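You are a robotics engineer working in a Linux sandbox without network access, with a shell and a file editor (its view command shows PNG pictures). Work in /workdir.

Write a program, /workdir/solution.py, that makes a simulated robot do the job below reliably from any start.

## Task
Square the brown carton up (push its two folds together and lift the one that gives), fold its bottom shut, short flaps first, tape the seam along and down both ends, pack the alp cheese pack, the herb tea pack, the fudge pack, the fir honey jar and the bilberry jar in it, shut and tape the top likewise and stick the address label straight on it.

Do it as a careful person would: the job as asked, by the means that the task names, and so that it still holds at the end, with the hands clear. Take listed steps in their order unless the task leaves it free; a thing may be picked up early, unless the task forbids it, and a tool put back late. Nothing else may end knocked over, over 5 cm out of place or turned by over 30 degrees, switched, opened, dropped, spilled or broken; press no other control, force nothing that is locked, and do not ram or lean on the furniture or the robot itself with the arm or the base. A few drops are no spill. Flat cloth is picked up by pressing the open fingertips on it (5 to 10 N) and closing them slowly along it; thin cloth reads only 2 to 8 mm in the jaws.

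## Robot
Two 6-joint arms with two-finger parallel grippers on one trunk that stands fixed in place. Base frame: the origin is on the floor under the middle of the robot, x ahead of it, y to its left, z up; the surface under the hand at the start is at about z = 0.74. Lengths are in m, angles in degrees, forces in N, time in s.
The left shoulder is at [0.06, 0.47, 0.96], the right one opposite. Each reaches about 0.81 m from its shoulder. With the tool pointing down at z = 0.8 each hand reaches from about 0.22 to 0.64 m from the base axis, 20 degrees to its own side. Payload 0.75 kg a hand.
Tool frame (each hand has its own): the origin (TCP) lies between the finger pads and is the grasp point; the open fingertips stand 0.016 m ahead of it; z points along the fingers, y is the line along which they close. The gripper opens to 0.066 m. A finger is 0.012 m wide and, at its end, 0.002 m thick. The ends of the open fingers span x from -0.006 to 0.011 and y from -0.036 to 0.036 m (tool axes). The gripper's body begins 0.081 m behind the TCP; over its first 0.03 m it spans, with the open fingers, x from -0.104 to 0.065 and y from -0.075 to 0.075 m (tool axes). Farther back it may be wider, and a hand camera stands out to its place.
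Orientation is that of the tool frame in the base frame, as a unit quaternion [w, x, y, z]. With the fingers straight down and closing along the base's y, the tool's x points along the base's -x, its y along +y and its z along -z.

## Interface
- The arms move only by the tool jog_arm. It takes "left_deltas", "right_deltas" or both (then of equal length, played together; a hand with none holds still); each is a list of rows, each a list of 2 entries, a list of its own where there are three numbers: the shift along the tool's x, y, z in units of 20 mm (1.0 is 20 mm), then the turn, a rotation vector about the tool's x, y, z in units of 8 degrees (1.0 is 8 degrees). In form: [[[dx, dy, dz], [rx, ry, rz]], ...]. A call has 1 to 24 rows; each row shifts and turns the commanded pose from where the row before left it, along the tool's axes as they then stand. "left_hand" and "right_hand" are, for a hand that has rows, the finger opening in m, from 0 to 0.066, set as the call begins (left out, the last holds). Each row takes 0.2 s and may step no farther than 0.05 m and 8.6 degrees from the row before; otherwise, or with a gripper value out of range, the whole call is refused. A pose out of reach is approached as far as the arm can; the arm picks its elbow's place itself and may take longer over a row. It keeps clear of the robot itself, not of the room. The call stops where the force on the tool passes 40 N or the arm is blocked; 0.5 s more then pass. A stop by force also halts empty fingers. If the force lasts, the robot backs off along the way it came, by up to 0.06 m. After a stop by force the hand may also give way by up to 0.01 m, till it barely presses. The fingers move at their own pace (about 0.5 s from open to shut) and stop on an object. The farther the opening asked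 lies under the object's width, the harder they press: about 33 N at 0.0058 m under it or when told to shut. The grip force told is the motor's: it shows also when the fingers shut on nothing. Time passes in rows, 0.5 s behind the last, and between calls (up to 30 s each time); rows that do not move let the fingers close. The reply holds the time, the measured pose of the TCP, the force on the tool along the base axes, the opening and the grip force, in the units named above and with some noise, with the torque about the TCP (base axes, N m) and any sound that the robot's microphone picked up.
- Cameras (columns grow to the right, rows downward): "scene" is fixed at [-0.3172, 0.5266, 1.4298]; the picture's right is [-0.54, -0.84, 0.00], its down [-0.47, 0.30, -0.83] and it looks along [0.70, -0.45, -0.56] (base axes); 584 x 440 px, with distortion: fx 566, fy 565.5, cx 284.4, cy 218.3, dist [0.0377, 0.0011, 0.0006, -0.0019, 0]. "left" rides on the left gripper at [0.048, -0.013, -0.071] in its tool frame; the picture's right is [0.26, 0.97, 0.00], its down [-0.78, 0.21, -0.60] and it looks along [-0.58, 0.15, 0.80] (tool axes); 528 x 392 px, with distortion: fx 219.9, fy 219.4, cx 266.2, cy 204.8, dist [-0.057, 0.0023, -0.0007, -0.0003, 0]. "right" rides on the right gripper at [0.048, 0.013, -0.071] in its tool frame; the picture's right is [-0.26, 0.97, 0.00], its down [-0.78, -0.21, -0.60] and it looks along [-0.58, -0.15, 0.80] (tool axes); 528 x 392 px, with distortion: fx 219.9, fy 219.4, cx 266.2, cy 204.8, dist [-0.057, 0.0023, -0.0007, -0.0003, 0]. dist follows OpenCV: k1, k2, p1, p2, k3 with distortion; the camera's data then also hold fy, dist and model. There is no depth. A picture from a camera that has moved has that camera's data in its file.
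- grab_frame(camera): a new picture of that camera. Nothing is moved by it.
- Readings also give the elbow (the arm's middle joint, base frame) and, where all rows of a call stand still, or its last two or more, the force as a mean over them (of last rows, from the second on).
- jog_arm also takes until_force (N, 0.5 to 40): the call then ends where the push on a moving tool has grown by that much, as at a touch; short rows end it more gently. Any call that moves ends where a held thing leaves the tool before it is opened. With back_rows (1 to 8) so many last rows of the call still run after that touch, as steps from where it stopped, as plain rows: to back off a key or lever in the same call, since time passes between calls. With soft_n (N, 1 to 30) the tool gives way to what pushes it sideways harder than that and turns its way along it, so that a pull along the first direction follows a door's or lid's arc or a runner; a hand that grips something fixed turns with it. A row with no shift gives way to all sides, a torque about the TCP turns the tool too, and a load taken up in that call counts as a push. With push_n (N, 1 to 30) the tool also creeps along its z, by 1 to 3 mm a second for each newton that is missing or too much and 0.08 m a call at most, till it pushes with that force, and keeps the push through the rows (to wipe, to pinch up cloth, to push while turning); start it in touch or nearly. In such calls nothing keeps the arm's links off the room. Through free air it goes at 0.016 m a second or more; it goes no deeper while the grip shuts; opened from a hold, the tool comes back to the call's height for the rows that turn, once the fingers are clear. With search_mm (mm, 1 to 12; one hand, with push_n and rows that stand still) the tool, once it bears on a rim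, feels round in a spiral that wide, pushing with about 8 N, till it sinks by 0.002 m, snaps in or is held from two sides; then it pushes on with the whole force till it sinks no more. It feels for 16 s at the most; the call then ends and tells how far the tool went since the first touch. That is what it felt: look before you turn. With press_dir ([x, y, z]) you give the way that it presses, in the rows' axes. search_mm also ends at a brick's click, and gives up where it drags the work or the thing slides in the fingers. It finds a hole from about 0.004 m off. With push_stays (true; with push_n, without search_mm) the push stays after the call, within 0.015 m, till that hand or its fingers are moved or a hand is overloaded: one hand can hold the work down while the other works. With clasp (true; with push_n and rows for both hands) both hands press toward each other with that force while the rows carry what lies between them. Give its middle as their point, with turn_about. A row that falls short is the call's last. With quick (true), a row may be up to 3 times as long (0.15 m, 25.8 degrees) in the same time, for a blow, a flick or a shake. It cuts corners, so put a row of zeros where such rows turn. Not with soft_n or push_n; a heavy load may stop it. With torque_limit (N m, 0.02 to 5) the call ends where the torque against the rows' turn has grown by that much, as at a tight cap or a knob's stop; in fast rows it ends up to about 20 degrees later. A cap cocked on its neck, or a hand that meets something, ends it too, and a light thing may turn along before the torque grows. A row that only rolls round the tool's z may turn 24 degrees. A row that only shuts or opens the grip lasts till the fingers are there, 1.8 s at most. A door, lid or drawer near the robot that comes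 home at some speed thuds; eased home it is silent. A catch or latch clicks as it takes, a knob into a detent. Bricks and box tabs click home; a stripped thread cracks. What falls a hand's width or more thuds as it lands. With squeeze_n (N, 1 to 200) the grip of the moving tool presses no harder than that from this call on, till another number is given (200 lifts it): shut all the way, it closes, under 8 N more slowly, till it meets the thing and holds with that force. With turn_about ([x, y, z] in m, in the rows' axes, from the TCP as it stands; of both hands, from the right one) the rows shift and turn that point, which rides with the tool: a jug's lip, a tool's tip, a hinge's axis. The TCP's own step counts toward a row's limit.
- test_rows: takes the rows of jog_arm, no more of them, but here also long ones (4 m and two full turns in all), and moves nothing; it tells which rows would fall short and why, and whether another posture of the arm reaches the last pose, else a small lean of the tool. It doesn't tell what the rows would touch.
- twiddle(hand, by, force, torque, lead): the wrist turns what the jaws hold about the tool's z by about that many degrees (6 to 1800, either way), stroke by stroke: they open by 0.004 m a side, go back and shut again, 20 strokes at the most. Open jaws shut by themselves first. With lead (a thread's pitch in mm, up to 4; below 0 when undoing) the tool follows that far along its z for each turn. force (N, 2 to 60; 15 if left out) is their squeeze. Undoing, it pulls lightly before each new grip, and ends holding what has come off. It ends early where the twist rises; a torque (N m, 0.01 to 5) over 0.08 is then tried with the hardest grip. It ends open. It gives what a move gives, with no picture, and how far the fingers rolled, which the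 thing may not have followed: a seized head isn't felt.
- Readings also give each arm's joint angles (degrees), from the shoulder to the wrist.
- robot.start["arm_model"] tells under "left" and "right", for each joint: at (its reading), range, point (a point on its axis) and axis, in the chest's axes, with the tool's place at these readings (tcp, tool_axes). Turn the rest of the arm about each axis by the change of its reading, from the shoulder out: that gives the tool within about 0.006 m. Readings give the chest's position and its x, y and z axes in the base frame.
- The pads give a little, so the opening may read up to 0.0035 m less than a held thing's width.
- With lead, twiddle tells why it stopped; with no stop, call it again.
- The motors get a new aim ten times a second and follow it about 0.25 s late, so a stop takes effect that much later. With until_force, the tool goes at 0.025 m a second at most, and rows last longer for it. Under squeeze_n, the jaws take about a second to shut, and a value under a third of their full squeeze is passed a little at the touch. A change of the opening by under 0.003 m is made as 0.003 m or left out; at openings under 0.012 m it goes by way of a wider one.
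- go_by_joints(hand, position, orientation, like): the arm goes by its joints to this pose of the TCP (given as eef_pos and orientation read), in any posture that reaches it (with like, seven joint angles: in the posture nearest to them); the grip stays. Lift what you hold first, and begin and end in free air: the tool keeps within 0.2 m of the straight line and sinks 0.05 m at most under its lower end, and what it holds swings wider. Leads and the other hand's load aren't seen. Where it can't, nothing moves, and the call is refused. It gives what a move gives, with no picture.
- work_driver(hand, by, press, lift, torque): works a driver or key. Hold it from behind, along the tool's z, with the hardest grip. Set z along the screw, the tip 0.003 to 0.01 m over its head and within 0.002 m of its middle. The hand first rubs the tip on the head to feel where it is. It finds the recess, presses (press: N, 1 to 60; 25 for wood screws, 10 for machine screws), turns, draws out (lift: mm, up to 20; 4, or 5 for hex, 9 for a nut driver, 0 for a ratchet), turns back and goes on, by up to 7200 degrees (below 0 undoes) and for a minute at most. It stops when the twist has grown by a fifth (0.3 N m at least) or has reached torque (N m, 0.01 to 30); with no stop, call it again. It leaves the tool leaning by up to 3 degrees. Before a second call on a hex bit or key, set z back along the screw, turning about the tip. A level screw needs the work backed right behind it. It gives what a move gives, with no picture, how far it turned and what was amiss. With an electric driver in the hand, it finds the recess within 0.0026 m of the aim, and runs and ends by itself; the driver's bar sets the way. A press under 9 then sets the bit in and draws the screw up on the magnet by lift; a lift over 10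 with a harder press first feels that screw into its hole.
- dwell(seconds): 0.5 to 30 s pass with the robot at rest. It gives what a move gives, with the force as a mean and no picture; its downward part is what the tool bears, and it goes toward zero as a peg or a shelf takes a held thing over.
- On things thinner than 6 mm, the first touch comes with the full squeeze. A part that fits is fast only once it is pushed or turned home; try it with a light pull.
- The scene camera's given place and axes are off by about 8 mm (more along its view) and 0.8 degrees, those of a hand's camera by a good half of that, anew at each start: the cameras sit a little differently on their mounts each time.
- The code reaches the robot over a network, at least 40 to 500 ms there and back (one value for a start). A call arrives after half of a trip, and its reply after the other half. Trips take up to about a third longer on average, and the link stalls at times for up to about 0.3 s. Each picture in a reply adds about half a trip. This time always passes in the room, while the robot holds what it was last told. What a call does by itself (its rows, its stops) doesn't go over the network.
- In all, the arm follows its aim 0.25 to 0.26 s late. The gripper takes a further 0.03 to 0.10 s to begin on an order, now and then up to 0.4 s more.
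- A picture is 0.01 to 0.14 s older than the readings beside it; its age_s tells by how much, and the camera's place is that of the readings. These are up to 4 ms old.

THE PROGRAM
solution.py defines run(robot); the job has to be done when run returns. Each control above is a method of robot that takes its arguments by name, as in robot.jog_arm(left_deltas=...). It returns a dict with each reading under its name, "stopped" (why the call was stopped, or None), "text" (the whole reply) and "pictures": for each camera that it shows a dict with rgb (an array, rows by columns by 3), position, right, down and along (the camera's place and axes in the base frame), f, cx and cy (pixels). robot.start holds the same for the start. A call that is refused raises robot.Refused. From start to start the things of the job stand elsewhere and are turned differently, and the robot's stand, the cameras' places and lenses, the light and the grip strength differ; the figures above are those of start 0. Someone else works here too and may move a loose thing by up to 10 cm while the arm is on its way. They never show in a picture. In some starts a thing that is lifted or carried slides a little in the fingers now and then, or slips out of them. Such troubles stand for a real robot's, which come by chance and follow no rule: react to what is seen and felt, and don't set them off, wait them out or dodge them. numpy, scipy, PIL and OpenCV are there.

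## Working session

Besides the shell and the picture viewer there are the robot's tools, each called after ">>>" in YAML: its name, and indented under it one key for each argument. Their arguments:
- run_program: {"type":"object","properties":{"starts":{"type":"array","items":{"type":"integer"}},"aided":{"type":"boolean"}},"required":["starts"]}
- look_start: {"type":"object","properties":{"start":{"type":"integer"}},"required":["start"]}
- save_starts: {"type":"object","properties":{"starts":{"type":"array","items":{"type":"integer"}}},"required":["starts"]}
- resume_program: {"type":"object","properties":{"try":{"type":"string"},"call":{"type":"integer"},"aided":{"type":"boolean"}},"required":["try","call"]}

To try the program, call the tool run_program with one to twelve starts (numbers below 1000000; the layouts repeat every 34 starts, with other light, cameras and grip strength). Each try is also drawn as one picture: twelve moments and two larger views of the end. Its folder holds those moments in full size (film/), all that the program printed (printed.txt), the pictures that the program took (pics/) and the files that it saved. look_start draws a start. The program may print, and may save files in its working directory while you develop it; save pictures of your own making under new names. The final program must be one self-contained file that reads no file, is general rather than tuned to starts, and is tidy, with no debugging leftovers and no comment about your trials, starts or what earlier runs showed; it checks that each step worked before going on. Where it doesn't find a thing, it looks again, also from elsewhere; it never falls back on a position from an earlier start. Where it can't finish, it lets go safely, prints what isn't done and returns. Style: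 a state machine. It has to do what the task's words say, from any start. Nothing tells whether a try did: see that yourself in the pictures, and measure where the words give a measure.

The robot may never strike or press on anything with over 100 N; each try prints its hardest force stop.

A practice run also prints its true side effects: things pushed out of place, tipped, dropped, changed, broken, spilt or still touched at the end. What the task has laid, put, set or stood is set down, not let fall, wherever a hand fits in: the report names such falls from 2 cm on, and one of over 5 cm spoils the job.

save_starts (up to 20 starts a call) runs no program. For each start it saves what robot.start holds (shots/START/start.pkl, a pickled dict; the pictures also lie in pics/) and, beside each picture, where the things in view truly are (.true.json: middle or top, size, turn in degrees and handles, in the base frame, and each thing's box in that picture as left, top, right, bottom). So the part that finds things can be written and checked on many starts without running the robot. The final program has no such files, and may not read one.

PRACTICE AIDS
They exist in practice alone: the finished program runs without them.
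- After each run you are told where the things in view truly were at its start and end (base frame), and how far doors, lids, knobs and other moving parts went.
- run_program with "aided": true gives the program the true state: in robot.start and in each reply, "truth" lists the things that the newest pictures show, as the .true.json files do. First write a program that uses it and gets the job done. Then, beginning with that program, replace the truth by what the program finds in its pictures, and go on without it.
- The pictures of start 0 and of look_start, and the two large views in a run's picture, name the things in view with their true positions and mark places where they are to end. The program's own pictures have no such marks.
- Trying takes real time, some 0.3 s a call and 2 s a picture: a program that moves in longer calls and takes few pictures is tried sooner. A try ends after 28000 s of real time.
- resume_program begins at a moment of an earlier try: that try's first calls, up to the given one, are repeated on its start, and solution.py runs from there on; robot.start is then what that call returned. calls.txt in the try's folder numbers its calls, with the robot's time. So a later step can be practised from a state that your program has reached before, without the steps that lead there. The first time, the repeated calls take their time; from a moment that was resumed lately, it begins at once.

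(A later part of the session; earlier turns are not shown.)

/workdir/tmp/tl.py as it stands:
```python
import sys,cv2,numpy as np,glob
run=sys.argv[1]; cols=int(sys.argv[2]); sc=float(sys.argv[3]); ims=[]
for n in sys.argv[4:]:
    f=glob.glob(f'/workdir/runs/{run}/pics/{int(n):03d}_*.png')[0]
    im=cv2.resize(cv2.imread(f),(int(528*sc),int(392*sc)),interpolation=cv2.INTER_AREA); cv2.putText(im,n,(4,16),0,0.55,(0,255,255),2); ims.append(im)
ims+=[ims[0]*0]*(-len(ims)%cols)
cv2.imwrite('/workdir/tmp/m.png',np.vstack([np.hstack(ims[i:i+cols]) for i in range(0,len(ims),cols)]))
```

```bash
cd /workdir; ls runs/098_start142/pics | awk -F_ '$1>=700 && $1<=735' | grep png | tr '\n' ' '; cat src/p3_things.py
```

```text
703_right.png 704_scene.png 706_left.png 707_right.png 708_scene.png 710_left.png 711_scene.png 713_right.png 714_scene.png 717_right.png 718_scene.png 720_right.png 721_scene.png 723_right.png 724_scene.png 726_right.png 727_scene.png 729_right.png 730_scene.png 
# ---------------------------------------------------------------- the things

HALF_LENGTH, HALF_WIDTH, FLAP, BOARD = 0.12175, 0.08675, 0.086, 0.0035
HINGES = vec(0.052, 0.056, 0.052, 0.056)        # from the middle of the walls: end, side, end, side
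END, SIDE, TOP = HALF_LENGTH + BOARD / 2, HALF_WIDTH + BOARD / 2, HINGES[1] + BOARD     # the outside, once it is shut


def panels(starts, ends, upper, lower):
    """The outer faces of four walls, anticlockwise round z, then of their upper and their lower flaps."""
    along = ends - starts
    outward = np.cross(unit(along), Z)
    faces = [(starts + BOARD / 2 * outward - HINGES[:, None] * Z, along, 2 * HINGES[:, None] * Z)]
    for up, angles in (Z, upper[:, None]), (-Z, lower[:, None]):
        normal = cos(angles) * outward + sin(angles) * up
        faces.append((starts + 0.003 * unit(along) + HINGES[:, None] * up + BOARD / 2 * normal,
                      along - 0.006 * unit(along), FLAP * (cos(angles) * up - sin(angles) * outward)))
    return np.concatenate([np.stack(face, 1) for face in faces])


@dataclass
class Carton:
    """The opened carton. Its frame lies in the middle of the walls, with x along the seam and z out of one end.

    The flaps at that end, folded in by the angles in upper, are those at +x, +y, -x and -y.
    """
    frame: np.ndarray
    shear: float = 90.0
    upper: np.ndarray = field(default_factory=lambda: np.zeros(4))
    lower: np.ndarray = field(default_factory=lambda: np.zeros(4))

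    @property
    def corners(self):
        return vec((1,), (1,), (-1,), (-1,)) * HALF_LENGTH * X + vec((-1,), (1,), (1,), (-1,)) * HALF_WIDTH * heading(self.shear)

    @property
    def shape(self):
        return placed(self.frame, panels(self.corners, np.roll(self.corners, -1, 0), self.upper, self.lower))

    @property
    def rims(self):
        """Points along the free edges of the upper flaps."""
        return np.concatenate(vec((1, 0, 1), (1, 0.5, 1), (1, 1, 1)) @ self.shape[4:8])

    @property
    def blocks(self):
        half = vec(HALF_LENGTH + HALF_WIDTH * abs(cos(self.shear)), HALF_WIDTH, HINGES[1]) + BOARD / 2
        return [Block(self.frame, half)] + self.panel_blocks[4:]

    @property
    def panel_blocks(self):
        return [Block(pose(corner + (a + b) / 2, axes_from(np.cross(a, b), b)),
                      vec(np.linalg.norm(a), np.linalg.norm(b), BOARD) / 2) for corner, a, b in self.shape]

    def outward(self, flap):
        return self.frame[:3, :3] @ heading(90 * flap)

    def normal(self, flap, angle):
        """Straight out of the outer face of one of the upper flaps, when that is folded by an angle."""
        return cos(angle) * self.outward(flap) + sin(angle) * self.frame[:3, 2]

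    def on_flap(self, flap, angle, radius, along=0.0, off=0.0):
        """A point over a flap's middle plane: radius from its crease, along the crease (x or y) and off the plane."""
        hinge = heading(90 * flap) * (HALF_LENGTH, HALF_WIDTH, 0) + HINGES[flap] * Z + along * (X if flap % 2 else Y)
        return carry(self.frame, hinge) + radius * self.normal(flap, angle + 90) + off * self.normal(flap, angle)

    def sought(self, views):
        """The carton shifted and turned to where its outline best shows in some views."""
        patch = vec(*itertools.product(*[np.arange(-2, 3) * 0.016] * 2, [0]))
        best, most = self, -np.inf
        for x, y, turn in itertools.product((-0.08, 0, 0.08), (-0.08, 0, 0.08), range(-40, 41, 8)):
            frame = pose(self.frame[:3, 3] + (x, y, 0), spin(Z, turn) @ self.frame[:3, :3])
            scores = outline_score(views, "card", replace(self, frame=frame).shape, patch)
            if scores.max() > most:
                best, most = replace(self, frame=shifted(frame, patch[scores.argmax()])), scores.max()
        return best

    def flap_angle(self, views, flap, angles):
        """Of some angles, the one at which an upper flap shows best. In doubt it stays where it is thought to be."""
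        def score(angle):
            shape = replace(self, upper=np.where(np.arange(4) == flap, angle, self.upper)).shape
            return sum(face_score(view, shape, 4 + flap) for view in views) - 0.25 * min(abs(angle - self.upper[flap]), 16)

        return max(angles, key=score)

    def found(self, views, hiders, shift, turn, shear, flaps):
        """The carton as it shows in some views, given how far each of its measures may be off, and the fit."""
        def model(values):
            rise = self.frame[2, 1] * HALF_WIDTH * (sin(self.shear + values[3]) - sin(self.shear))
            frame = pose(self.frame[:3, 3] + (*values[:2], rise), spin(Z, values[2]) @ self.frame[:3, :3])
            return Carton(frame, self.shear + values[3], self.upper + values[4:], self.lower)

        spread = np.maximum(np.r_[shift, shift, turn, shear, np.zeros(4) + flaps], 1e-4)
        result = fit(views, lambda values: model(values).shape, "card", np.zeros(8), spread,
                     max(2 * shift, 0.02), 0.008, hiders, creases=True)
        return model(result.values), result


# The carton's axes when it lies with its bottom toward the robot.
LYING = np.column_stack([-Y, Z, -X])
FOLD = 0.205                # from the middle of the flat carton to either fold
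FLAT = placed(pose(axes=LYING), panels(
    vec((0.035, 0.0022, 0), (0.205, 0.0123, 0), (-0.035, 0.0118, 0), (-0.205, 0.0018, 0)),
    vec((0.205, 0.0082, 0), (-0.035, 0.0123, 0), (-0.205, 0.0058, 0), (0.035, 0.0018, 0)), np.zeros(4), np.zeros(4)))


def lying(place, shear):
    return on_table(*place) @ pose((BOARD / 2 + HALF_WIDTH * sin(shear)) * Z, LYING)


def flat_of(carton):
    """Where the lying carton would be if it were folded flat."""
    middle = carry(carton.frame, (FOLD - 0.12 - HALF_WIDTH * cos(carton.shear)) * X)
    return vec(*middle[:2], azimuth(-carton.frame[:3, 2]))


def calibrate(views, cameras, guess):
    """Finds the flat carton, and with it the errors of the arms' readings and of the cameras' places."""
    def share(camera, values):
        first = 3 + 12 * cameras.index(camera)
        return values[first:first + 6], values[first + 6:first + 12]

    spread = [0.03, 0.03, 5]
    for camera in cameras:
        spread += [3] * 6 + [0.003] * 3 + [0.4] * 3 if camera.arm else [1e-3] * 6 + [0.006] * 3 + [0.6] * 3
    result = fit(views, lambda values: placed(on_table(*values[:3]), FLAT), "card",
                 np.r_[guess, np.zeros(12 * len(cameras))], spread, reach=0.06,
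                 place=lambda view, values: view.frame(*share(view.camera, values)))
    for camera in cameras:
        offsets, camera.correction = share(camera, result.values)
        if camera.arm:
            camera.arm.offsets = offsets
    return result


TOPPLED = pose((-0.0245, 0, 0.0255), spin(Y, 90))       # a jar's frame when it lies on its side, its lid toward x


@dataclass(eq=False)
class Thing:
    """Something that stands on the table: how it looks, how big it is and where it was last seen."""
    name: str
    colour: str
    face: np.ndarray        # the level part of it that has this colour
    shape: np.ndarray
    low: np.ndarray         # two corners of a cuboid round it
    high: np.ndarray
    yaws: range
    outline: str = "anything"
    parts: tuple = ()       # smaller cuboids that fit it better
    squeeze: float = 15.0   # how hard it may be gripped
    place: np.ndarray = None
    slipped: bool = False   # whether it has fallen from a hand, and may have come to rest in any way
    toppled: bool = False

    @property
    def is_jar(self):
        return len(self.yaws) == 1

    def frame_at(self, place):
        return on_table(*place) @ (TOPPLED if self.toppled else np.eye(4))

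    @property
    def frame(self):
        return self.frame_at(self.place)

    @property
    def block(self):
        return Block.spanning(self.low, self.high, self.frame)

    @property
    def blocks(self):
        return [Block.spanning(low, high, self.frame) for low, high in self.parts] or [self.block]

    def moved(self, move):
        """The thing after a shift, and a turn about its middle."""
        swing = spin(Z, self.place[2]) - spin(Z, self.place[2] + move[2])
        return replace(self, place=self.place + move + swing @ (self.low + self.high) / 2)

    def find(self, views, region, hiders=(), least=0.55):
        """Looks for the thing over some cells of the grid and keeps its place. Tells whether it showed well enough."""
        best = least
        for outline in dict.fromkeys((self.outline, self.colour)):
            cells = region
            for _ in range(3):
                *guess, score = spot(views, self.colour, outline, self.face, self.yaws, 0.015, cells)
                if score < 0.15:
                    break
                result = fit(views, lambda values: placed(on_table(*values), self.shape), self.outline, guess,
                             (0.015, 0.015, 1e-3 if self.is_jar else 15), 0.012, 0.005, hiders, creases=True)
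                if result.support + score / 2 > best:
                    best, self.place = result.support + score / 2, result.values
                if best > 1.02:
                    return True
                cells = cells & ~near(vec(*guess), 0.04)
        return best > least

    def find_toppled(self, views, region, hiders):
        """Tells whether a jar shows on its side, and keeps its place then. The lid's rim has its colour, the neck has not."""
        def tint(frame, height):
            points = carry(frame, [0.025 * heading(angle) + height * Z for angle in range(135, 226, 9)])
            like, clear = np.concatenate([view.seen(self.colour, points) for view in views], 1)
            return like @ clear / (clear.sum() + 3)

        centre = spot(views, "anything", "anything", disc(0, 0, 0.035, 0.027), [0], 0.015, region)[:2]
        best, self.toppled = 0.88, False
        for yaw in range(0, 360, 30):
            result = fit(views, lambda values: placed(on_table(*values) @ TOPPLED, self.shape), "anything", (*centre, yaw),
                         (0.015, 0.015, 15), 0.012, 0.005, hiders, creases=True)
            frame = on_table(*result.values) @ TOPPLED
            score = result.support + tint(frame, 0.0445) - tint(frame, 0.034)
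            if score > best:
                best, self.place, self.toppled = score, result.values, True
        say('toppled', self.toppled, round(best, 2), self.place)
        return self.toppled


def pack(name, colour, length, width, height):
    low, high = vec(-length / 2, -width / 2, 0), vec(length / 2, width / 2, height)
    return Thing(name, colour, plate(low, high), cuboid(low, high), low, high, range(-90, 90, 10), squeeze=5.5)


def jar(name, colour):
    return Thing(name, colour, disc(0, 0, 0.049, 0.025), np.concatenate([cylinder(0.0255, 0.004, 0.049), disc(0, 0, 0.004, 0.0255)]),
                 vec(-0.026, -0.026, 0), vec(0.026, 0.026, 0.049), range(1))


def goods():
    return [pack("alp cheese pack", "yellow", 0.085, 0.052, 0.042), pack("herb tea pack", "green", 0.09, 0.05, 0.045),
            pack("fudge pack", "red", 0.08, 0.048, 0.032), jar("fir honey jar", "yellow"), jar("bilberry jar", "white")]


# The tape gun's frame has its origin on the side plate at the nose, z along the roller and x from the handle to the nose.
ROLL, ROLLER, ROLLER_RADIUS = vec(-0.112, 0.061, 0), vec(-0.006, 0.001, 0.029), 0.012
GUN = np.concatenate([
    cuboid((-0.294, 0.0235, 0.012), (-0.165, 0.0445, 0.046)),
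    placed(pose(ROLL), cylinder(0.0545, 0.004, 0.054)), placed(pose(ROLL), disc(0, 0, 0.004, 0.0545)),
    placed(pose(ROLLER), cylinder(ROLLER_RADIUS, -0.026, 0.027)), disc(*ROLLER[:2], 0.002, ROLLER_RADIUS),
    [((-0.06, 0.075, 0.005), (0.043, -0.08, 0), (0, 0, 0.048)),                 # the tape on its way to the roller
     ((-0.186, 0.075, 0.002), (0.106, 0, 0), (0, -0.058, 0)),                   # the side plate
     ((-0.003, 0.01, 0.002), (-0.077, 0.065, 0), (-0.1, 0, 0)),
     ((-0.186, 0.017, 0.002), (0.18, -0.02, 0), (0, 0.013, 0))]])
GUN_PARTS = (((-0.296, 0.022, 0), (-0.165, 0.047, 0.047)), ((-0.167, 0.01, 0), (-0.057, 0.095, 0.058)),
             ((-0.146, 0.005, 0), (-0.078, 0.116, 0.058)), ((-0.08, -0.015, 0), (0.015, 0.045, 0.058)))


def tape_gun():
    face = np.concatenate([plate((-0.294, 0.023), (-0.165, 0.045, 0.05)), disc(*ROLL[:2], 0.05, 0.048)])
    return Thing("tape gun", "red", face, GUN, vec(-0.296, -0.015, 0), vec(0.015, 0.117, 0.058), range(-60, 61, 4),
                 parts=GUN_PARTS)


# The label's frame has x along the label, from its free end toward the feeder's back.
FEEDER = 0.075
LABEL = plate((-0.057, -0.038), (0.057, 0.038, 0))


def address_label():
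    face = placed(pose(FEEDER * Z), LABEL)
    return Thing("address label", "white", face, face, vec(-0.035, -0.062, 0), vec(0.087, 0.062, FEEDER),
                 range(-60, 61, 6), "white")


def near(point, radius):
    """The cells of the grid round a point."""
    return np.linalg.norm(GRID[..., :2] - point[:2], axis=-1) < radius


def table_edge(views):
    """How far ahead the table begins."""
    table = plan_view(views, "table", TABLE)[:, np.abs(GRID[0, :, 1]) < 0.55] > 0.5
    return np.percentile(GRID[np.argmax(table[:, table.any(0)], 0), 0, 0], 25)


def leaflet_block(views, beyond):
    """The room that the leaflet takes up at the back of the table, found from the largest patch of white there."""
    white = np.uint8((plan_view(views, "white", TABLE + 0.005) > 0.5) & (GRID[..., 0] > beyond) & (np.abs(GRID[..., 1]) < 0.45))
    patches = cv2.connectedComponents(white)[1]
    largest = np.bincount(patches[white > 0], minlength=1).argmax()
    cells = GRID[cv2.morphologyEx(white * (patches == largest), cv2.MORPH_OPEN, np.ones((1, 17))) > 0]
    foot = cells[:, 0].min() if len(cells) else GRID[-1, 0, 0]
    return Block.spanning((0, -0.36, -0.1), (0.2, 0.36, 0.31), pose((foot - 0.01, 0, TABLE), spin(Y, 22)))
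```

```bash
cd /workdir; sed -n 1,253p src/p4_cell.py
```

```text
# ---------------------------------------------------------------- the workplace

# Joint angles from which either hand's camera looks over its half of the table.
SURVEY = vec((90, 14, 128, -104, 63, -80), (81, -3, 118, -69, 50, -117), (73, 2, 128, -50, 52, 11),
             (70, 0, 114, -16, 56, 21), (15, 0, 106, 6, 97, 0), (11, 2, 107, -22, 80, -89),
             (25, 38, 62, 15, 105, -79), (38, 29, 54, 31, 87, 115), (14, 25, 84, 57, 78, 101),
             (8, 25, 107, 83, 65, 94), (0, 19, 83, 33, 86, 72))
UNSEEN = [Block.spanning((-1, -1, 0), (1, 1, 0.85)), Block.spanning((0.57, -0.35, 0), (1, 0.35, 0.95)),
          Block.spanning((0.63, -0.35, 0), (1, 0.35, 1.07))]
RESTING = vec(15, -15, 110, 0, 85, 15)


class Cell:
    """The robot and what it knows about the things on its table."""

    def __init__(self, robot):
        self.robot = robot
        self.body = Body(robot)
        self.left, self.right = self.arms = self.body.arms
        self.cameras = {name: Camera(name, arm) for name, arm in
                        (("left", self.left), ("right", self.right), ("scene", None))}
        self.fields = {arm: View(self.cameras[arm.name], robot.start["pictures"][arm.name], [arm], [OPEN]) for arm in self.arms}
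        self.goods, self.gun, self.label = goods(), tape_gun(), address_label()
        self.loose = []             # the things that stand on the table
        self.fixed = UNSEEN
        self.edge = self.flat = self.carton = None
        self.attempt = 0            # how often the step in hand has failed
        self.held = None            # the tape gun's frame in that of the right hand, while that holds it

    def blocks(self, *but, carton=True):
        """What the arms have to keep clear of."""
        things = [block for thing in self.loose if thing not in but for block in thing.blocks]
        if carton and self.carton:
            things += self.carton.blocks
        elif carton and self.flat is not None:
            things.append(Block.spanning((-0.142, -0.205, 0), (0.142, 0.205, 0.013), on_table(*self.flat)))
        return self.fixed + things

    def hiders(self, sought=None):
        """What may stand between a camera and a thing, or else the carton."""
        shapes = [placed(thing.frame, cuboid(thing.low, thing.high) if thing is self.label else thing.shape)
                  for thing in self.loose if thing is not sought]
        if self.held is not None and sought is not self.gun:
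            shapes.append(placed(self.right.where @ self.held, GUN))
        if sought and self.carton:
            shapes.append(self.carton.shape)
        return np.concatenate(shapes) if shapes else ()

    def travel(self, goals, gaps=None):
        self.body.travel(goals, self.blocks(), gaps)

    def snap(self, *names):
        gaps = [self.body.opening(arm) for arm in self.arms]
        return [View(self.cameras[name], self.robot.grab_frame(camera=name)["pictures"][name], self.arms, gaps)
                for name in names]

    def rate(self, arm, ways, blocks, gap=None, touching=True, other=None):
        """For ways (lists of tool poses): a cost that grows as reach or room run short, and their joint angles."""
        ways = np.asarray(ways)
        q, margins = arm.joints(ways.reshape(-1, 4, 4))
        q, margins = q.reshape(len(ways), -1, 6), margins.reshape(len(ways), -1).min(1)
        swing = np.abs(np.diff(q, axis=1, prepend=q[:, :1])).max((1, 2))
        fine = (margins > 0) & (swing < 60)
        room = np.full(len(ways), -1.0)
        if fine.any():
            room[fine] = arm.clearance(q[fine].reshape(-1, 6), blocks, other, gap, touching).reshape(fine.sum(), -1).min(1)
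        costs = np.maximum(1 - margins / 12, 0) ** 2 + 2 * np.maximum(1 - room / 0.016, 0) ** 2
        for posture in arm.shunned:
            costs += 2 * np.maximum(1 - np.linalg.norm((q - posture) * JOINT_LEVER, axis=-1).min(1) / 0.08, 0)
        return np.where(fine & (room > -0.004), costs, np.inf), q

    def ranked(self, arm, way, options, blocks, dislike=lambda *option: 0, **conditions):
        """The options for which the arm can follow way(*option), the easiest first: cost, option, joint angles."""
        options = list(options)
        rated = zip(*self.rate(arm, [way(*option) for option in options], blocks, **conditions), options) if options else []
        ways = [(cost + dislike(*option) + 0.3 * np.linalg.norm((q[0] - arm.aim) * JOINT_LEVER), option, q)
                for cost, q, option in rated if np.isfinite(cost)]
        ways = sorted((entry for entry in ways if np.isfinite(entry[0])), key=lambda entry: entry[0])
        if not ways:
            raise NoWay(f"the {arm.name} arm has no way to get there")
        return ways

    def choose(self, *arguments, **conditions):
        return self.ranked(*arguments, **conditions)[0][1]

    def choose_pair(self, lefts, rights, gaps, dislike=lambda left, right: 0):
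        """Of the ranked options of both arms, the easiest two with which they keep clear of each other."""
        pairs = sorted(((a[0] + b[0] + dislike(a[1], b[1]), a, b) for a in lefts[:150] for b in rights[:300]),
                       key=lambda pair: pair[0])
        best, least = None, np.inf
        for cost, left, right in pairs[:4000]:
            if cost > least:
                break
            apart = self.left.apart(left[2], self.right.balls(right[2], gaps[1]), gaps[0]).min()
            cost += 3 * max(1 - apart / 0.03, 0) ** 2
            if apart > 0.005 and cost < least:
                best, least = {self.left: left[1], self.right: right[1]}, cost
        if not best:
            raise Trouble("the hands would be in each other's way")
        say(best.values(), round(least, 2))
        return best

    def vantage(self, arm, point, distance, azimuths, elevations=(40, 50, 60), other=None, sights=()):
        """A tool pose from which the hand's camera sees a point, and as many further sights as it can."""
        field = self.fields[arm]

        def way(toward, elevation, roll, farther, nod):
            ray = -cos(elevation) * heading(toward) - sin(elevation) * Z
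            sight = axes_from(vec(-nod, -0.26 * nod * arm.mirror, 0.97), Y)
            axes = axes_from(ray, heading(toward + 90)) @ spin(Z, roll) @ sight.T
            return [pose(point - distance * farther * ray - axes @ field.mount[:3, 3], axes)]

        def dislike(*option):
            shown = field.shows(within(way(*option)[0] @ field.mount, np.vstack([point, *sights])))
            return option[3] / 2 + 4 * np.mean(~shown)

        options = itertools.product(azimuths, elevations, range(0, 360, 45), (1, 1.2), (0.25, 0.42) if len(sights) else (0.25,))
        return way(*self.choose(arm, way, options, self.blocks(), dislike, gap=OPEN, touching=False, other=other))[0]

    def look(self, point, distance, azimuths, **options):
        """Pictures of a point from the scene camera and from the hands given, each from one of its azimuths."""
        goals, other = {}, None
        for arm in self.arms:
            if arm not in azimuths:
                other = arm.balls(arm.aim)
        for arm, choices in azimuths.items():
            goals[arm] = self.vantage(arm, point, distance, choices, other=other, **options)
            other = arm.balls(arm.joints(goals[arm])[0], OPEN)
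        self.travel(goals, {arm: OPEN for arm in goals})
        return self.snap(*(arm.name for arm in goals), "scene")

    def look_round(self, point, distance=0.33, **options):
        """Pictures of a point from either side. After trouble they are taken from elsewhere."""
        sides = vec(*((60, 80, 100, 120, 140), (110, 125, 140), (50, 65, 80, 95), (70, 90, 110, 130))[self.attempt])
        return self.look(point, distance + 0.012 * self.attempt,
                         {arm: -arm.mirror * sides for arm in self.arms if not len(arm.load)}, **options)

    def free_cells(self, thing, blocks, margin):
        """Where on the table a thing may be. The tape gun's place is that of its nose, which may lie close to anything."""
        free = GRID[..., 0] > self.edge
        for block in blocks * (thing is not self.gun):
            free &= block.distance(GRID + (TABLE + 0.007) * Z) > margin
        return free

    def survey(self):
        """Looks over the whole table, learns the errors of arms and cameras, and finds everything."""
        views = []
        for k, q in enumerate(SURVEY + (0, 1, -1, 2)[self.attempt] * vec(4, 0, 0, 0, 0, 20)):
            self.travel({arm: q for arm in self.arms}, {arm: OPEN for arm in self.arms})
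            views += self.snap("left", "right", *["scene"] * (k % 3 == 1))
        for camera in self.cameras.values():
            balance(camera, views)
        *guess, score = spot(views, "card", "card", FLAT, range(-50, 51, 5), 0.03)
        result = calibrate(views, list(self.cameras.values()), guess)
        if score < 0.3 or result.support < 0.4:
            raise Trouble("the flat carton was not found")
        for arm in self.arms:
            arm.aim = arm.read + arm.offsets
        self.flat, self.edge = result.values[:3], table_edge(views)
        leaflet = leaflet_block(views, self.flat[0] + 0.1)
        self.loose = []
        for thing in self.goods[::-1] + [self.gun, self.label]:
            free = self.free_cells(thing, [leaflet] + self.blocks()[len(self.fixed):], 0.012)
            side = np.sign(GRID[..., 1] - self.flat[1]) == (-1 if thing is self.gun or thing is self.label else 1)
            if not (thing.find(views, free & side) or thing.find(views, free)):
                raise Trouble(f"the {thing.name} was not found")
            self.loose.append(thing)
        self.fixed = [leaflet]

    def find_lying(self):
        """Finds the carton as it lies on one of its walls, flat or opened by any angle."""
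        centre = self.carton.frame[:3, 3] if self.carton else on_table(*self.flat)[:3, 3]
        views, best = self.look_round(centre, 0.36), 0.5
        for shear in ([self.carton.shear] if self.carton else []) + [0, 6, 20, 45, 70]:
            if shear:
                guess = Carton(lying((*centre[:2], self.flat[2]), shear), shear).sought(views)
                carton, result = guess.found(views, self.hiders(), 0.015, 6, 8, 1)
                carton, result = carton.found(views, self.hiders(), 0.008, 3, 4, 1)
                carton, flat = carton if carton.shear > 8 else None, flat_of(carton)
            else:
                *guess, _ = spot(views, "card", "card", FLAT, self.flat[2] + np.arange(-40, 41, 5), 0.03, near(centre, 0.25))
                result = fit(views, lambda values: placed(on_table(*values), FLAT), "card", guess, (0.02, 0.02, 5), 0.025,
                             hiders=self.hiders())
                carton, flat = None, result.values
                say('flat', flat, round(result.support, 2))
            if result.support > best:
                best, self.carton, self.flat = result.support, carton, flat
            if best > 0.75:
                break
        if best == 0.5:
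            raise Trouble("the carton was not found")

    def find_carton(self, views, shift=0.015, turn=6, shear=3, flaps=3, uppers=()):
        """Brings what is known of the opened carton up to date, given how far it may be off and how its flaps may stand."""
        guesses = [replace(self.carton, upper=upper) for upper in uppers] or [self.carton]
        fits = [guess.found(views, self.hiders(), shift, turn, shear, flaps) for guess in guesses]
        for wide in True, False:
            carton, result = max(fits, key=lambda pair: pair[1].support)
            if result.support < 0.75:
                fits.append((self.carton.sought(views) if wide else carton).found(views, self.hiders(), 0.015, 6, shear, flaps))
        carton, result = max(fits, key=lambda pair: pair[1].support)
        if result.support < 0.52:
            raise Trouble("the carton does not show where it should be")
        self.carton = carton

    def likeliest(self, guesses):
        """Of some named guesses at how the carton stands, the one that a fresh look bears out best."""
        views = self.look_round(vec(*self.carton.frame[:2, 3], TABLE + 0.1), 0.4)
        fits = [(name, *guess.sought(views).found(views, self.hiders(), 0.015, 6, 8, 5)) for name, guess in guesses]
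        name, carton, result = max(fits, key=lambda entry: entry[2].support)
        if result.support < 0.55:
            raise Trouble("the carton does not stand or lie in a way that can be worked with")
        return name, carton

    def inspect(self, shift=0.012, flaps=6, uppers=()):
        """Looks at the standing carton from both sides."""
        views = self.look_round(self.carton.frame[:3, 3] + 0.04 * Z, sights=self.carton.rims)
        self.find_carton(views, shift, 400 * shift, 4, flaps, uppers)
        return views

    def measure_flaps(self, *flaps):
        """Looks at the standing carton and seeks some of its flaps, which may have come to rest at any angle."""
        views = self.inspect(0.02, (5, 8, 5, 8))
        for flap in flaps:
            self.carton.upper[flap] = self.carton.flap_angle(views, flap, np.arange(-64, 75 if flap % 2 else 110, 3))
        say('flaps', self.carton.upper)
        self.find_carton(views, 0.005, 2, 2, (0, 8, 0, 8))

    def confirm(self, name, shape, colour, thing=None):
        """Checks, from where the hands are, that a thing still is where it was seen."""
        result = fit(self.snap("left", "right", "scene"), lambda values: placed(pose((*values, 0)), shape), colour,
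                     (0, 0), (0.003, 0.003), 0.012, hiders=self.hiders(thing))
        say('confirm', name, result.values, round(result.support, 2), result.marks)
        if result.marks > 20 and result.support < 0.3 - 0.08 * self.attempt:
            raise Trouble(f"the {name} has been moved")

    def look_at(self, thing, arm, distance, twice=False):
        """Pictures of a thing from steeply above, and if wanted from one side as well."""
        centre = thing.block.frame[:3, 3]
        toward = azimuth(arm.shoulder - centre)
        views = self.look(centre, distance, {arm: toward + vec(-40, 0, 40)}, elevations=(65, 80))
        if twice:
            with suppress(NoWay):
                views += self.look(centre, distance, {arm: toward + vec(-100, 100)})[:1]
        return views

    def cells_round(self, thing, radius):
        """Where a thing may be, near the place at which it was last seen."""
        blocks = self.blocks(thing, carton=False) + (self.carton.blocks[:1] if self.carton else [])
        return self.free_cells(thing, blocks, 0) & near(thing.place, radius)
```

```bash
cd /workdir; python3 tmp/tl.py 098_start142 3 0.9 713 714 717 720 723 726; grep -n "thing\|survey" runs/098_start142/printed.txt | head -5 | cut -c1-200; cat src/dev.py | sed -n 1,112p
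```

```text
1:[0 0s] survey
4:[43 70s] thing tape gun [0.598 -0.422 -8.56 ] ([0.463, -0.345, 0.769], -7.0)
55:[180 306s] thing tape gun [0.598 -0.423 -8.569] ([0.463, -0.345, 0.769], -7.0)
89:[273 440s] thing tape gun [0.616 -0.42 -7.28 ] ([0.477, -0.345, 0.769], -7.0)
121:[363 602s] thing alp cheese pack [0.367 0.253 43.993] ([0.362, 0.257, 0.761], 44.0)

# ================================================================ development wrapper
import pickle, time, traceback, io, os
np.set_printoptions(precision=3, suppress=True, linewidth=200)
class Tap:
    def __init__(s, robot):
        s.robot, s.start, s.Refused, s.n, s.truth, s.shots, s.last, s.fresh = robot, robot.start, robot.Refused, 0, {}, [], robot.start, []
        s.keep(robot.start)
    def keep(s, r):
        if 'truth' in r: s.fresh = r['truth']
        for t in r.get('truth') or []: s.truth[t['name']] = dict(t, n=s.n)
        if 'left_eef_pos' in r: s.last = r
    def __getattr__(s, name):
        f = getattr(s.robot, name)
        def call(**k):
            r = f(**k); s.n += 1; s.keep(r)
            if 'left_eef_pos' in r: LOG.append(dict(n=s.n, t=r['time'], truth=r.get('truth'), stopped=r['stopped'], heard=r.get('heard'), text=' '.join(f'{x}: {r[x]}' for x in r if 'reach' in x), **{h: dict(pos=r[h+'_eef_pos'], quat=r[h+'_orientation'], q=r[h+'_joint angles'], F=r[h+'_contact_force'], gap=r[h+'_finger_gap'], aim=a.aim.copy(), off=a.offsets.copy(), push=a.push.copy()) for h, a in zip(('left','right'), BODY[0].arms)}))
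            if name == 'jog_arm' and LOG[-1]['text']: print('      REACH', s.n, LOG[-1]['text'][:300])
            if name == 'grab_frame':
                b = BODY[0]
                s.shots.append(dict(n=s.n, cam=k['camera'], truth=r.get('truth'), read=[a.read.copy() for a in b.arms], gap=[b.opening(a) for a in b.arms], load=[a.load for a in b.arms], offsets=[a.offsets.copy() for a in b.arms]))
            return r
        return call
class Dump(pickle.Pickler):
    def persistent_id(s, o):
        if isinstance(o, Tap): return 'tap'
        if isinstance(o, type) and globals().get(o.__name__) is o and o.__module__ == Tap.__module__: return o.__name__
class Load(pickle.Unpickler):
    def persistent_load(s, name): return TAP[0] if name == 'tap' else globals()[name]
TAP, BODY, LOG, VERBOSE = [], [], [], False
_init = Body.__init__
def _body(s, robot): BODY[:] = [s]; _init(s, robot)
Body.__init__ = _body
def run(robot):
    TAP[:] = [Tap(robot)]; t0 = time.time()
    try: main(TAP[0])
    except Exception as e: print('EXC', repr(e)[:300], [(f.name, f.lineno) for f in traceback.extract_tb(e.__traceback__)][2:])
    pickle.dump(TAP[0].shots, open('shots.pkl', 'wb')); pickle.dump(LOG, open('log.pkl', 'wb')); print(f'calls {TAP[0].n} real {time.time()-t0:.0f}s cpu {time.process_time():.0f}s'); print(' ' * 6000)

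def say(*a): print(f'[{TAP[0].n} {BODY[0].reply["time"]:.0f}s]',' '.join(' '.join(map(str,a)).split()).replace('[ ','[').replace('. ',' ').replace('.]',']'))
def wall(): return ([t['now'] for t in TAP[0].fresh if t['name'] in('brown carton left wall','brown carton right wall')]+[None])[0]
def true_box():
    T={t['name'][13:]:t for t in TAP[0].fresh or [] if t['name'].startswith('brown carton')}
    V={'back bottom flap':(-.056,0,.08675),'front bottom flap':(-.056,0,-.08675),'back top flap':(.056,0,.08675),'front top flap':(.056,0,-.08675),
       'left bottom flap':(-.052,.12175,0),'right bottom flap':(-.052,-.12175,0),'left top flap':(.052,.12175,0),'right top flap':(.052,-.12175,0)}
    a=[(V[k],T[k]['pivot']) for k in V if k in T]
    if len(a)<3: return 'unseen'
    m=np.array([x[0] for x in a]); w=np.array([x[1] for x in a]); R=Rotation.align_vectors(w-w.mean(0),m-m.mean(0))[0].as_matrix(); c=w.mean(0)-R@m.mean(0)
    ax=[t['axis'] for k,t in T.items() if k[:4] in('back','fron') and 'flap' in k]
    return f"{c} az {wrap(azimuth(vec(*ax[0]))-90,180)+90 if ax else 0:.0f} up {R[2,0]:.2f} "+' '.join(f"{k[0]}{k.split()[1][0].upper()}{t['now']:.0f}" for k,t in sorted(T.items()) if 'now' in t and abs(t['now'])>1.5)
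_found=Carton.found
def found(s,views,*a):
    c,r=_found(s,views,*a); say('  box',c.frame[:3,3],f'az {wrap(azimuth(c.frame[:3,0])-90,180)+90:.0f} sh {c.shear:.0f}',c.upper.round(),f'sup {r.support:.2f}','| true',true_box())
    FITS.append(dict(n=TAP[0].n,k=len(views),frame=c.frame,shear=c.shear,upper=c.upper.copy(),lower=c.lower,before=(s.frame,s.shear,s.upper.copy()),args=a)); return c,r
Carton.found=found; FITS=[]
_find=Thing.find
def find(s,views,*a):
    ok=_find(s,views,*a); t=TAP[0].truth.get(s.name if 'gun' not in s.name else 'red tape gun')
    if len(views)<10 or not ok: say('  thing',s.name,ok and s.place,t and (t['centre'],t.get('yaw')))
    return ok
Thing.find=find
def drive(robot,resume=None,until='done',state=None,fix=None):
    if resume:
        robot.n=resume[1]; job=Load(open(f'/workdir/runs/{resume[0]}/snap_{resume[1]}.pkl','rb')).load(); BODY[:]=[job.body]
        for a in job.arms:
            for k,v in Arm(a.name).__dict__.items(): a.__dict__.setdefault(k,v)
        if not hasattr(job,'fields'):
            st=pickle.load(open(f"/workdir/shots/{int(resume[0].split('start')[1])%34}/start.pkl",'rb')); b=Body.__new__(Body); b.left,b.right=b.arms=Arm('left'),Arm('right'); b.sounds=[]; b.note(st)
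            job.fields={a:View(Camera(a.name,c),st['pictures'][a.name],[c],[OPEN]) for a,c in zip(job.arms,b.arms)}
        if state: job.state=state
        if fix: fix(job)
    else: job=Job(robot)
    for v in job.fields.values(): v.rgb=v.brightness=v.roughness=None
    try:
        while job.state not in(until,'done'):
            Dump(open(f'snap_{robot.n}.pkl','wb')).dump(job); say(job.state); job.step()
        Dump(open(f'snap_{robot.n}.pkl','wb')).dump(job); say('end')
    finally:
        pickle.dump(dict(fits=FITS,offsets=[a.offsets for a in job.arms],cams=[(c.correction,c.table_colour) for c in job.cameras.values()]),open('extra.pkl','wb'))
    return job
def true_carton(job):
    T={t['name'][13:]:t for t in TAP[0].fresh or [] if t['name'].startswith('brown carton')}
    V={'back bottom flap':(-.056,0,.08675),'front bottom flap':(-.056,0,-.08675),'back top flap':(.056,0,.08675),'front top flap':(.056,0,-.08675),
       'left bottom flap':(-.052,.12175,0),'right bottom flap':(-.052,-.12175,0),'left top flap':(.052,.12175,0),'right top flap':(.052,-.12175,0)}
    P={'':(0,0,-.08675),'back wall':(0,0,.08675),'left wall':(0,.12175,0),'right wall':(0,-.12175,0)}
    a=[(V[k],T[k]['pivot']) for k in V if k in T]+[(P[k],T[k]['centre']) for k in P if k in T]
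    if len(a)<3: return None
    m=np.array([x[0] for x in a]); w=np.array([x[1] for x in a]); R=Rotation.align_vectors(w-w.mean(0),m-m.mean(0))[0].as_matrix(); c=w.mean(0)-R@m.mean(0)
    x=R[:,1]*np.sign(R[:,1]@job.carton.frame[:3,0]); z=R[:,0]*np.sign(R[:,0]@job.carton.frame[:3,2])
    return pose(c,np.column_stack([x,np.cross(z,x),z]))
def true_gun_frame(job):
    t=[t for t in TAP[0].fresh or [] if t['name']=='red tape gun']
    if not t: return None
    t=t[0]; c=vec(*t['centre']); v=c-vec(*t['handles'][0]); y=-job.right.where[:3,1]
    R=Rotation.align_vectors([unit(v),y],[unit(vec(0.094,0.0163,0)),Y],weights=[10,1])[0].as_matrix()
    return pose(c-R@vec(-0.141,0.051,0.029),R)
def true_gun(job):
    G,C=true_gun_frame(job),true_carton(job)
    if G is None or C is None: return 'unseen'
    b=within(job.carton.frame,carry(job.right.where@job.held,ROLLER))-TOP*Z
    fl=[round(t['now']) for t in TAP[0].fresh if 'flap' in t['name'] and t['name'][13:17] in('back','fron') and ('top' if job.upright else 'bottom') in t['name']]
    return f"true {((within(C,carry(G,ROLLER))-TOP*Z)*1000).round()} own {(b*1000).round()} box {(C[:3,3]*1000).round()} {azimuth(C[:3,0]):.0f} {min(fl+[99])} F {(job.body.force(job.right)@C[:3,:3]).round()} {(job.body.force(job.left)@C[:3,:3]).round()}"
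def mark(job): Dump(open(f'snap_{TAP[0].n}.pkl','wb')).dump(job); say('mark')
def true_thing(job, thing):
    t=[t for t in (job.snap('left','right','scene') and 0 or TAP[0].truth.values()) if t['name']==thing.name and t['n']>TAP[0].n-3]; C=true_carton(job)
    if not t or C is None: return 'unseen'
    return f"{(within(C,vec(*t[0]['centre']))*1000).round()} yaw {wrap(t[0].get('yaw',0)-azimuth(C[:3,0]),180):.0f} box {(C[:3,3]*1000).round()} {azimuth(C[:3,0]):.0f} { {k:v for k,v in t[0].items() if k not in ('name','box','centre','yaw','n','size')} }"
def true_label(job):
    t=[t for t in TAP[0].fresh or [] if t['name']=='address label']; C=true_carton(job)
    if C is None: C=job.carton.frame
    if not t: return 'unseen'
    return f"{((within(C,vec(*t[0]['centre']))-TOP*Z)*1000).round()} yaw {wrap(t[0].get('yaw',0)+90-azimuth(C[:3,0]),180):.0f} tilt {t[0].get('tilt')} {t[0].get('foot_top_z')}"
```

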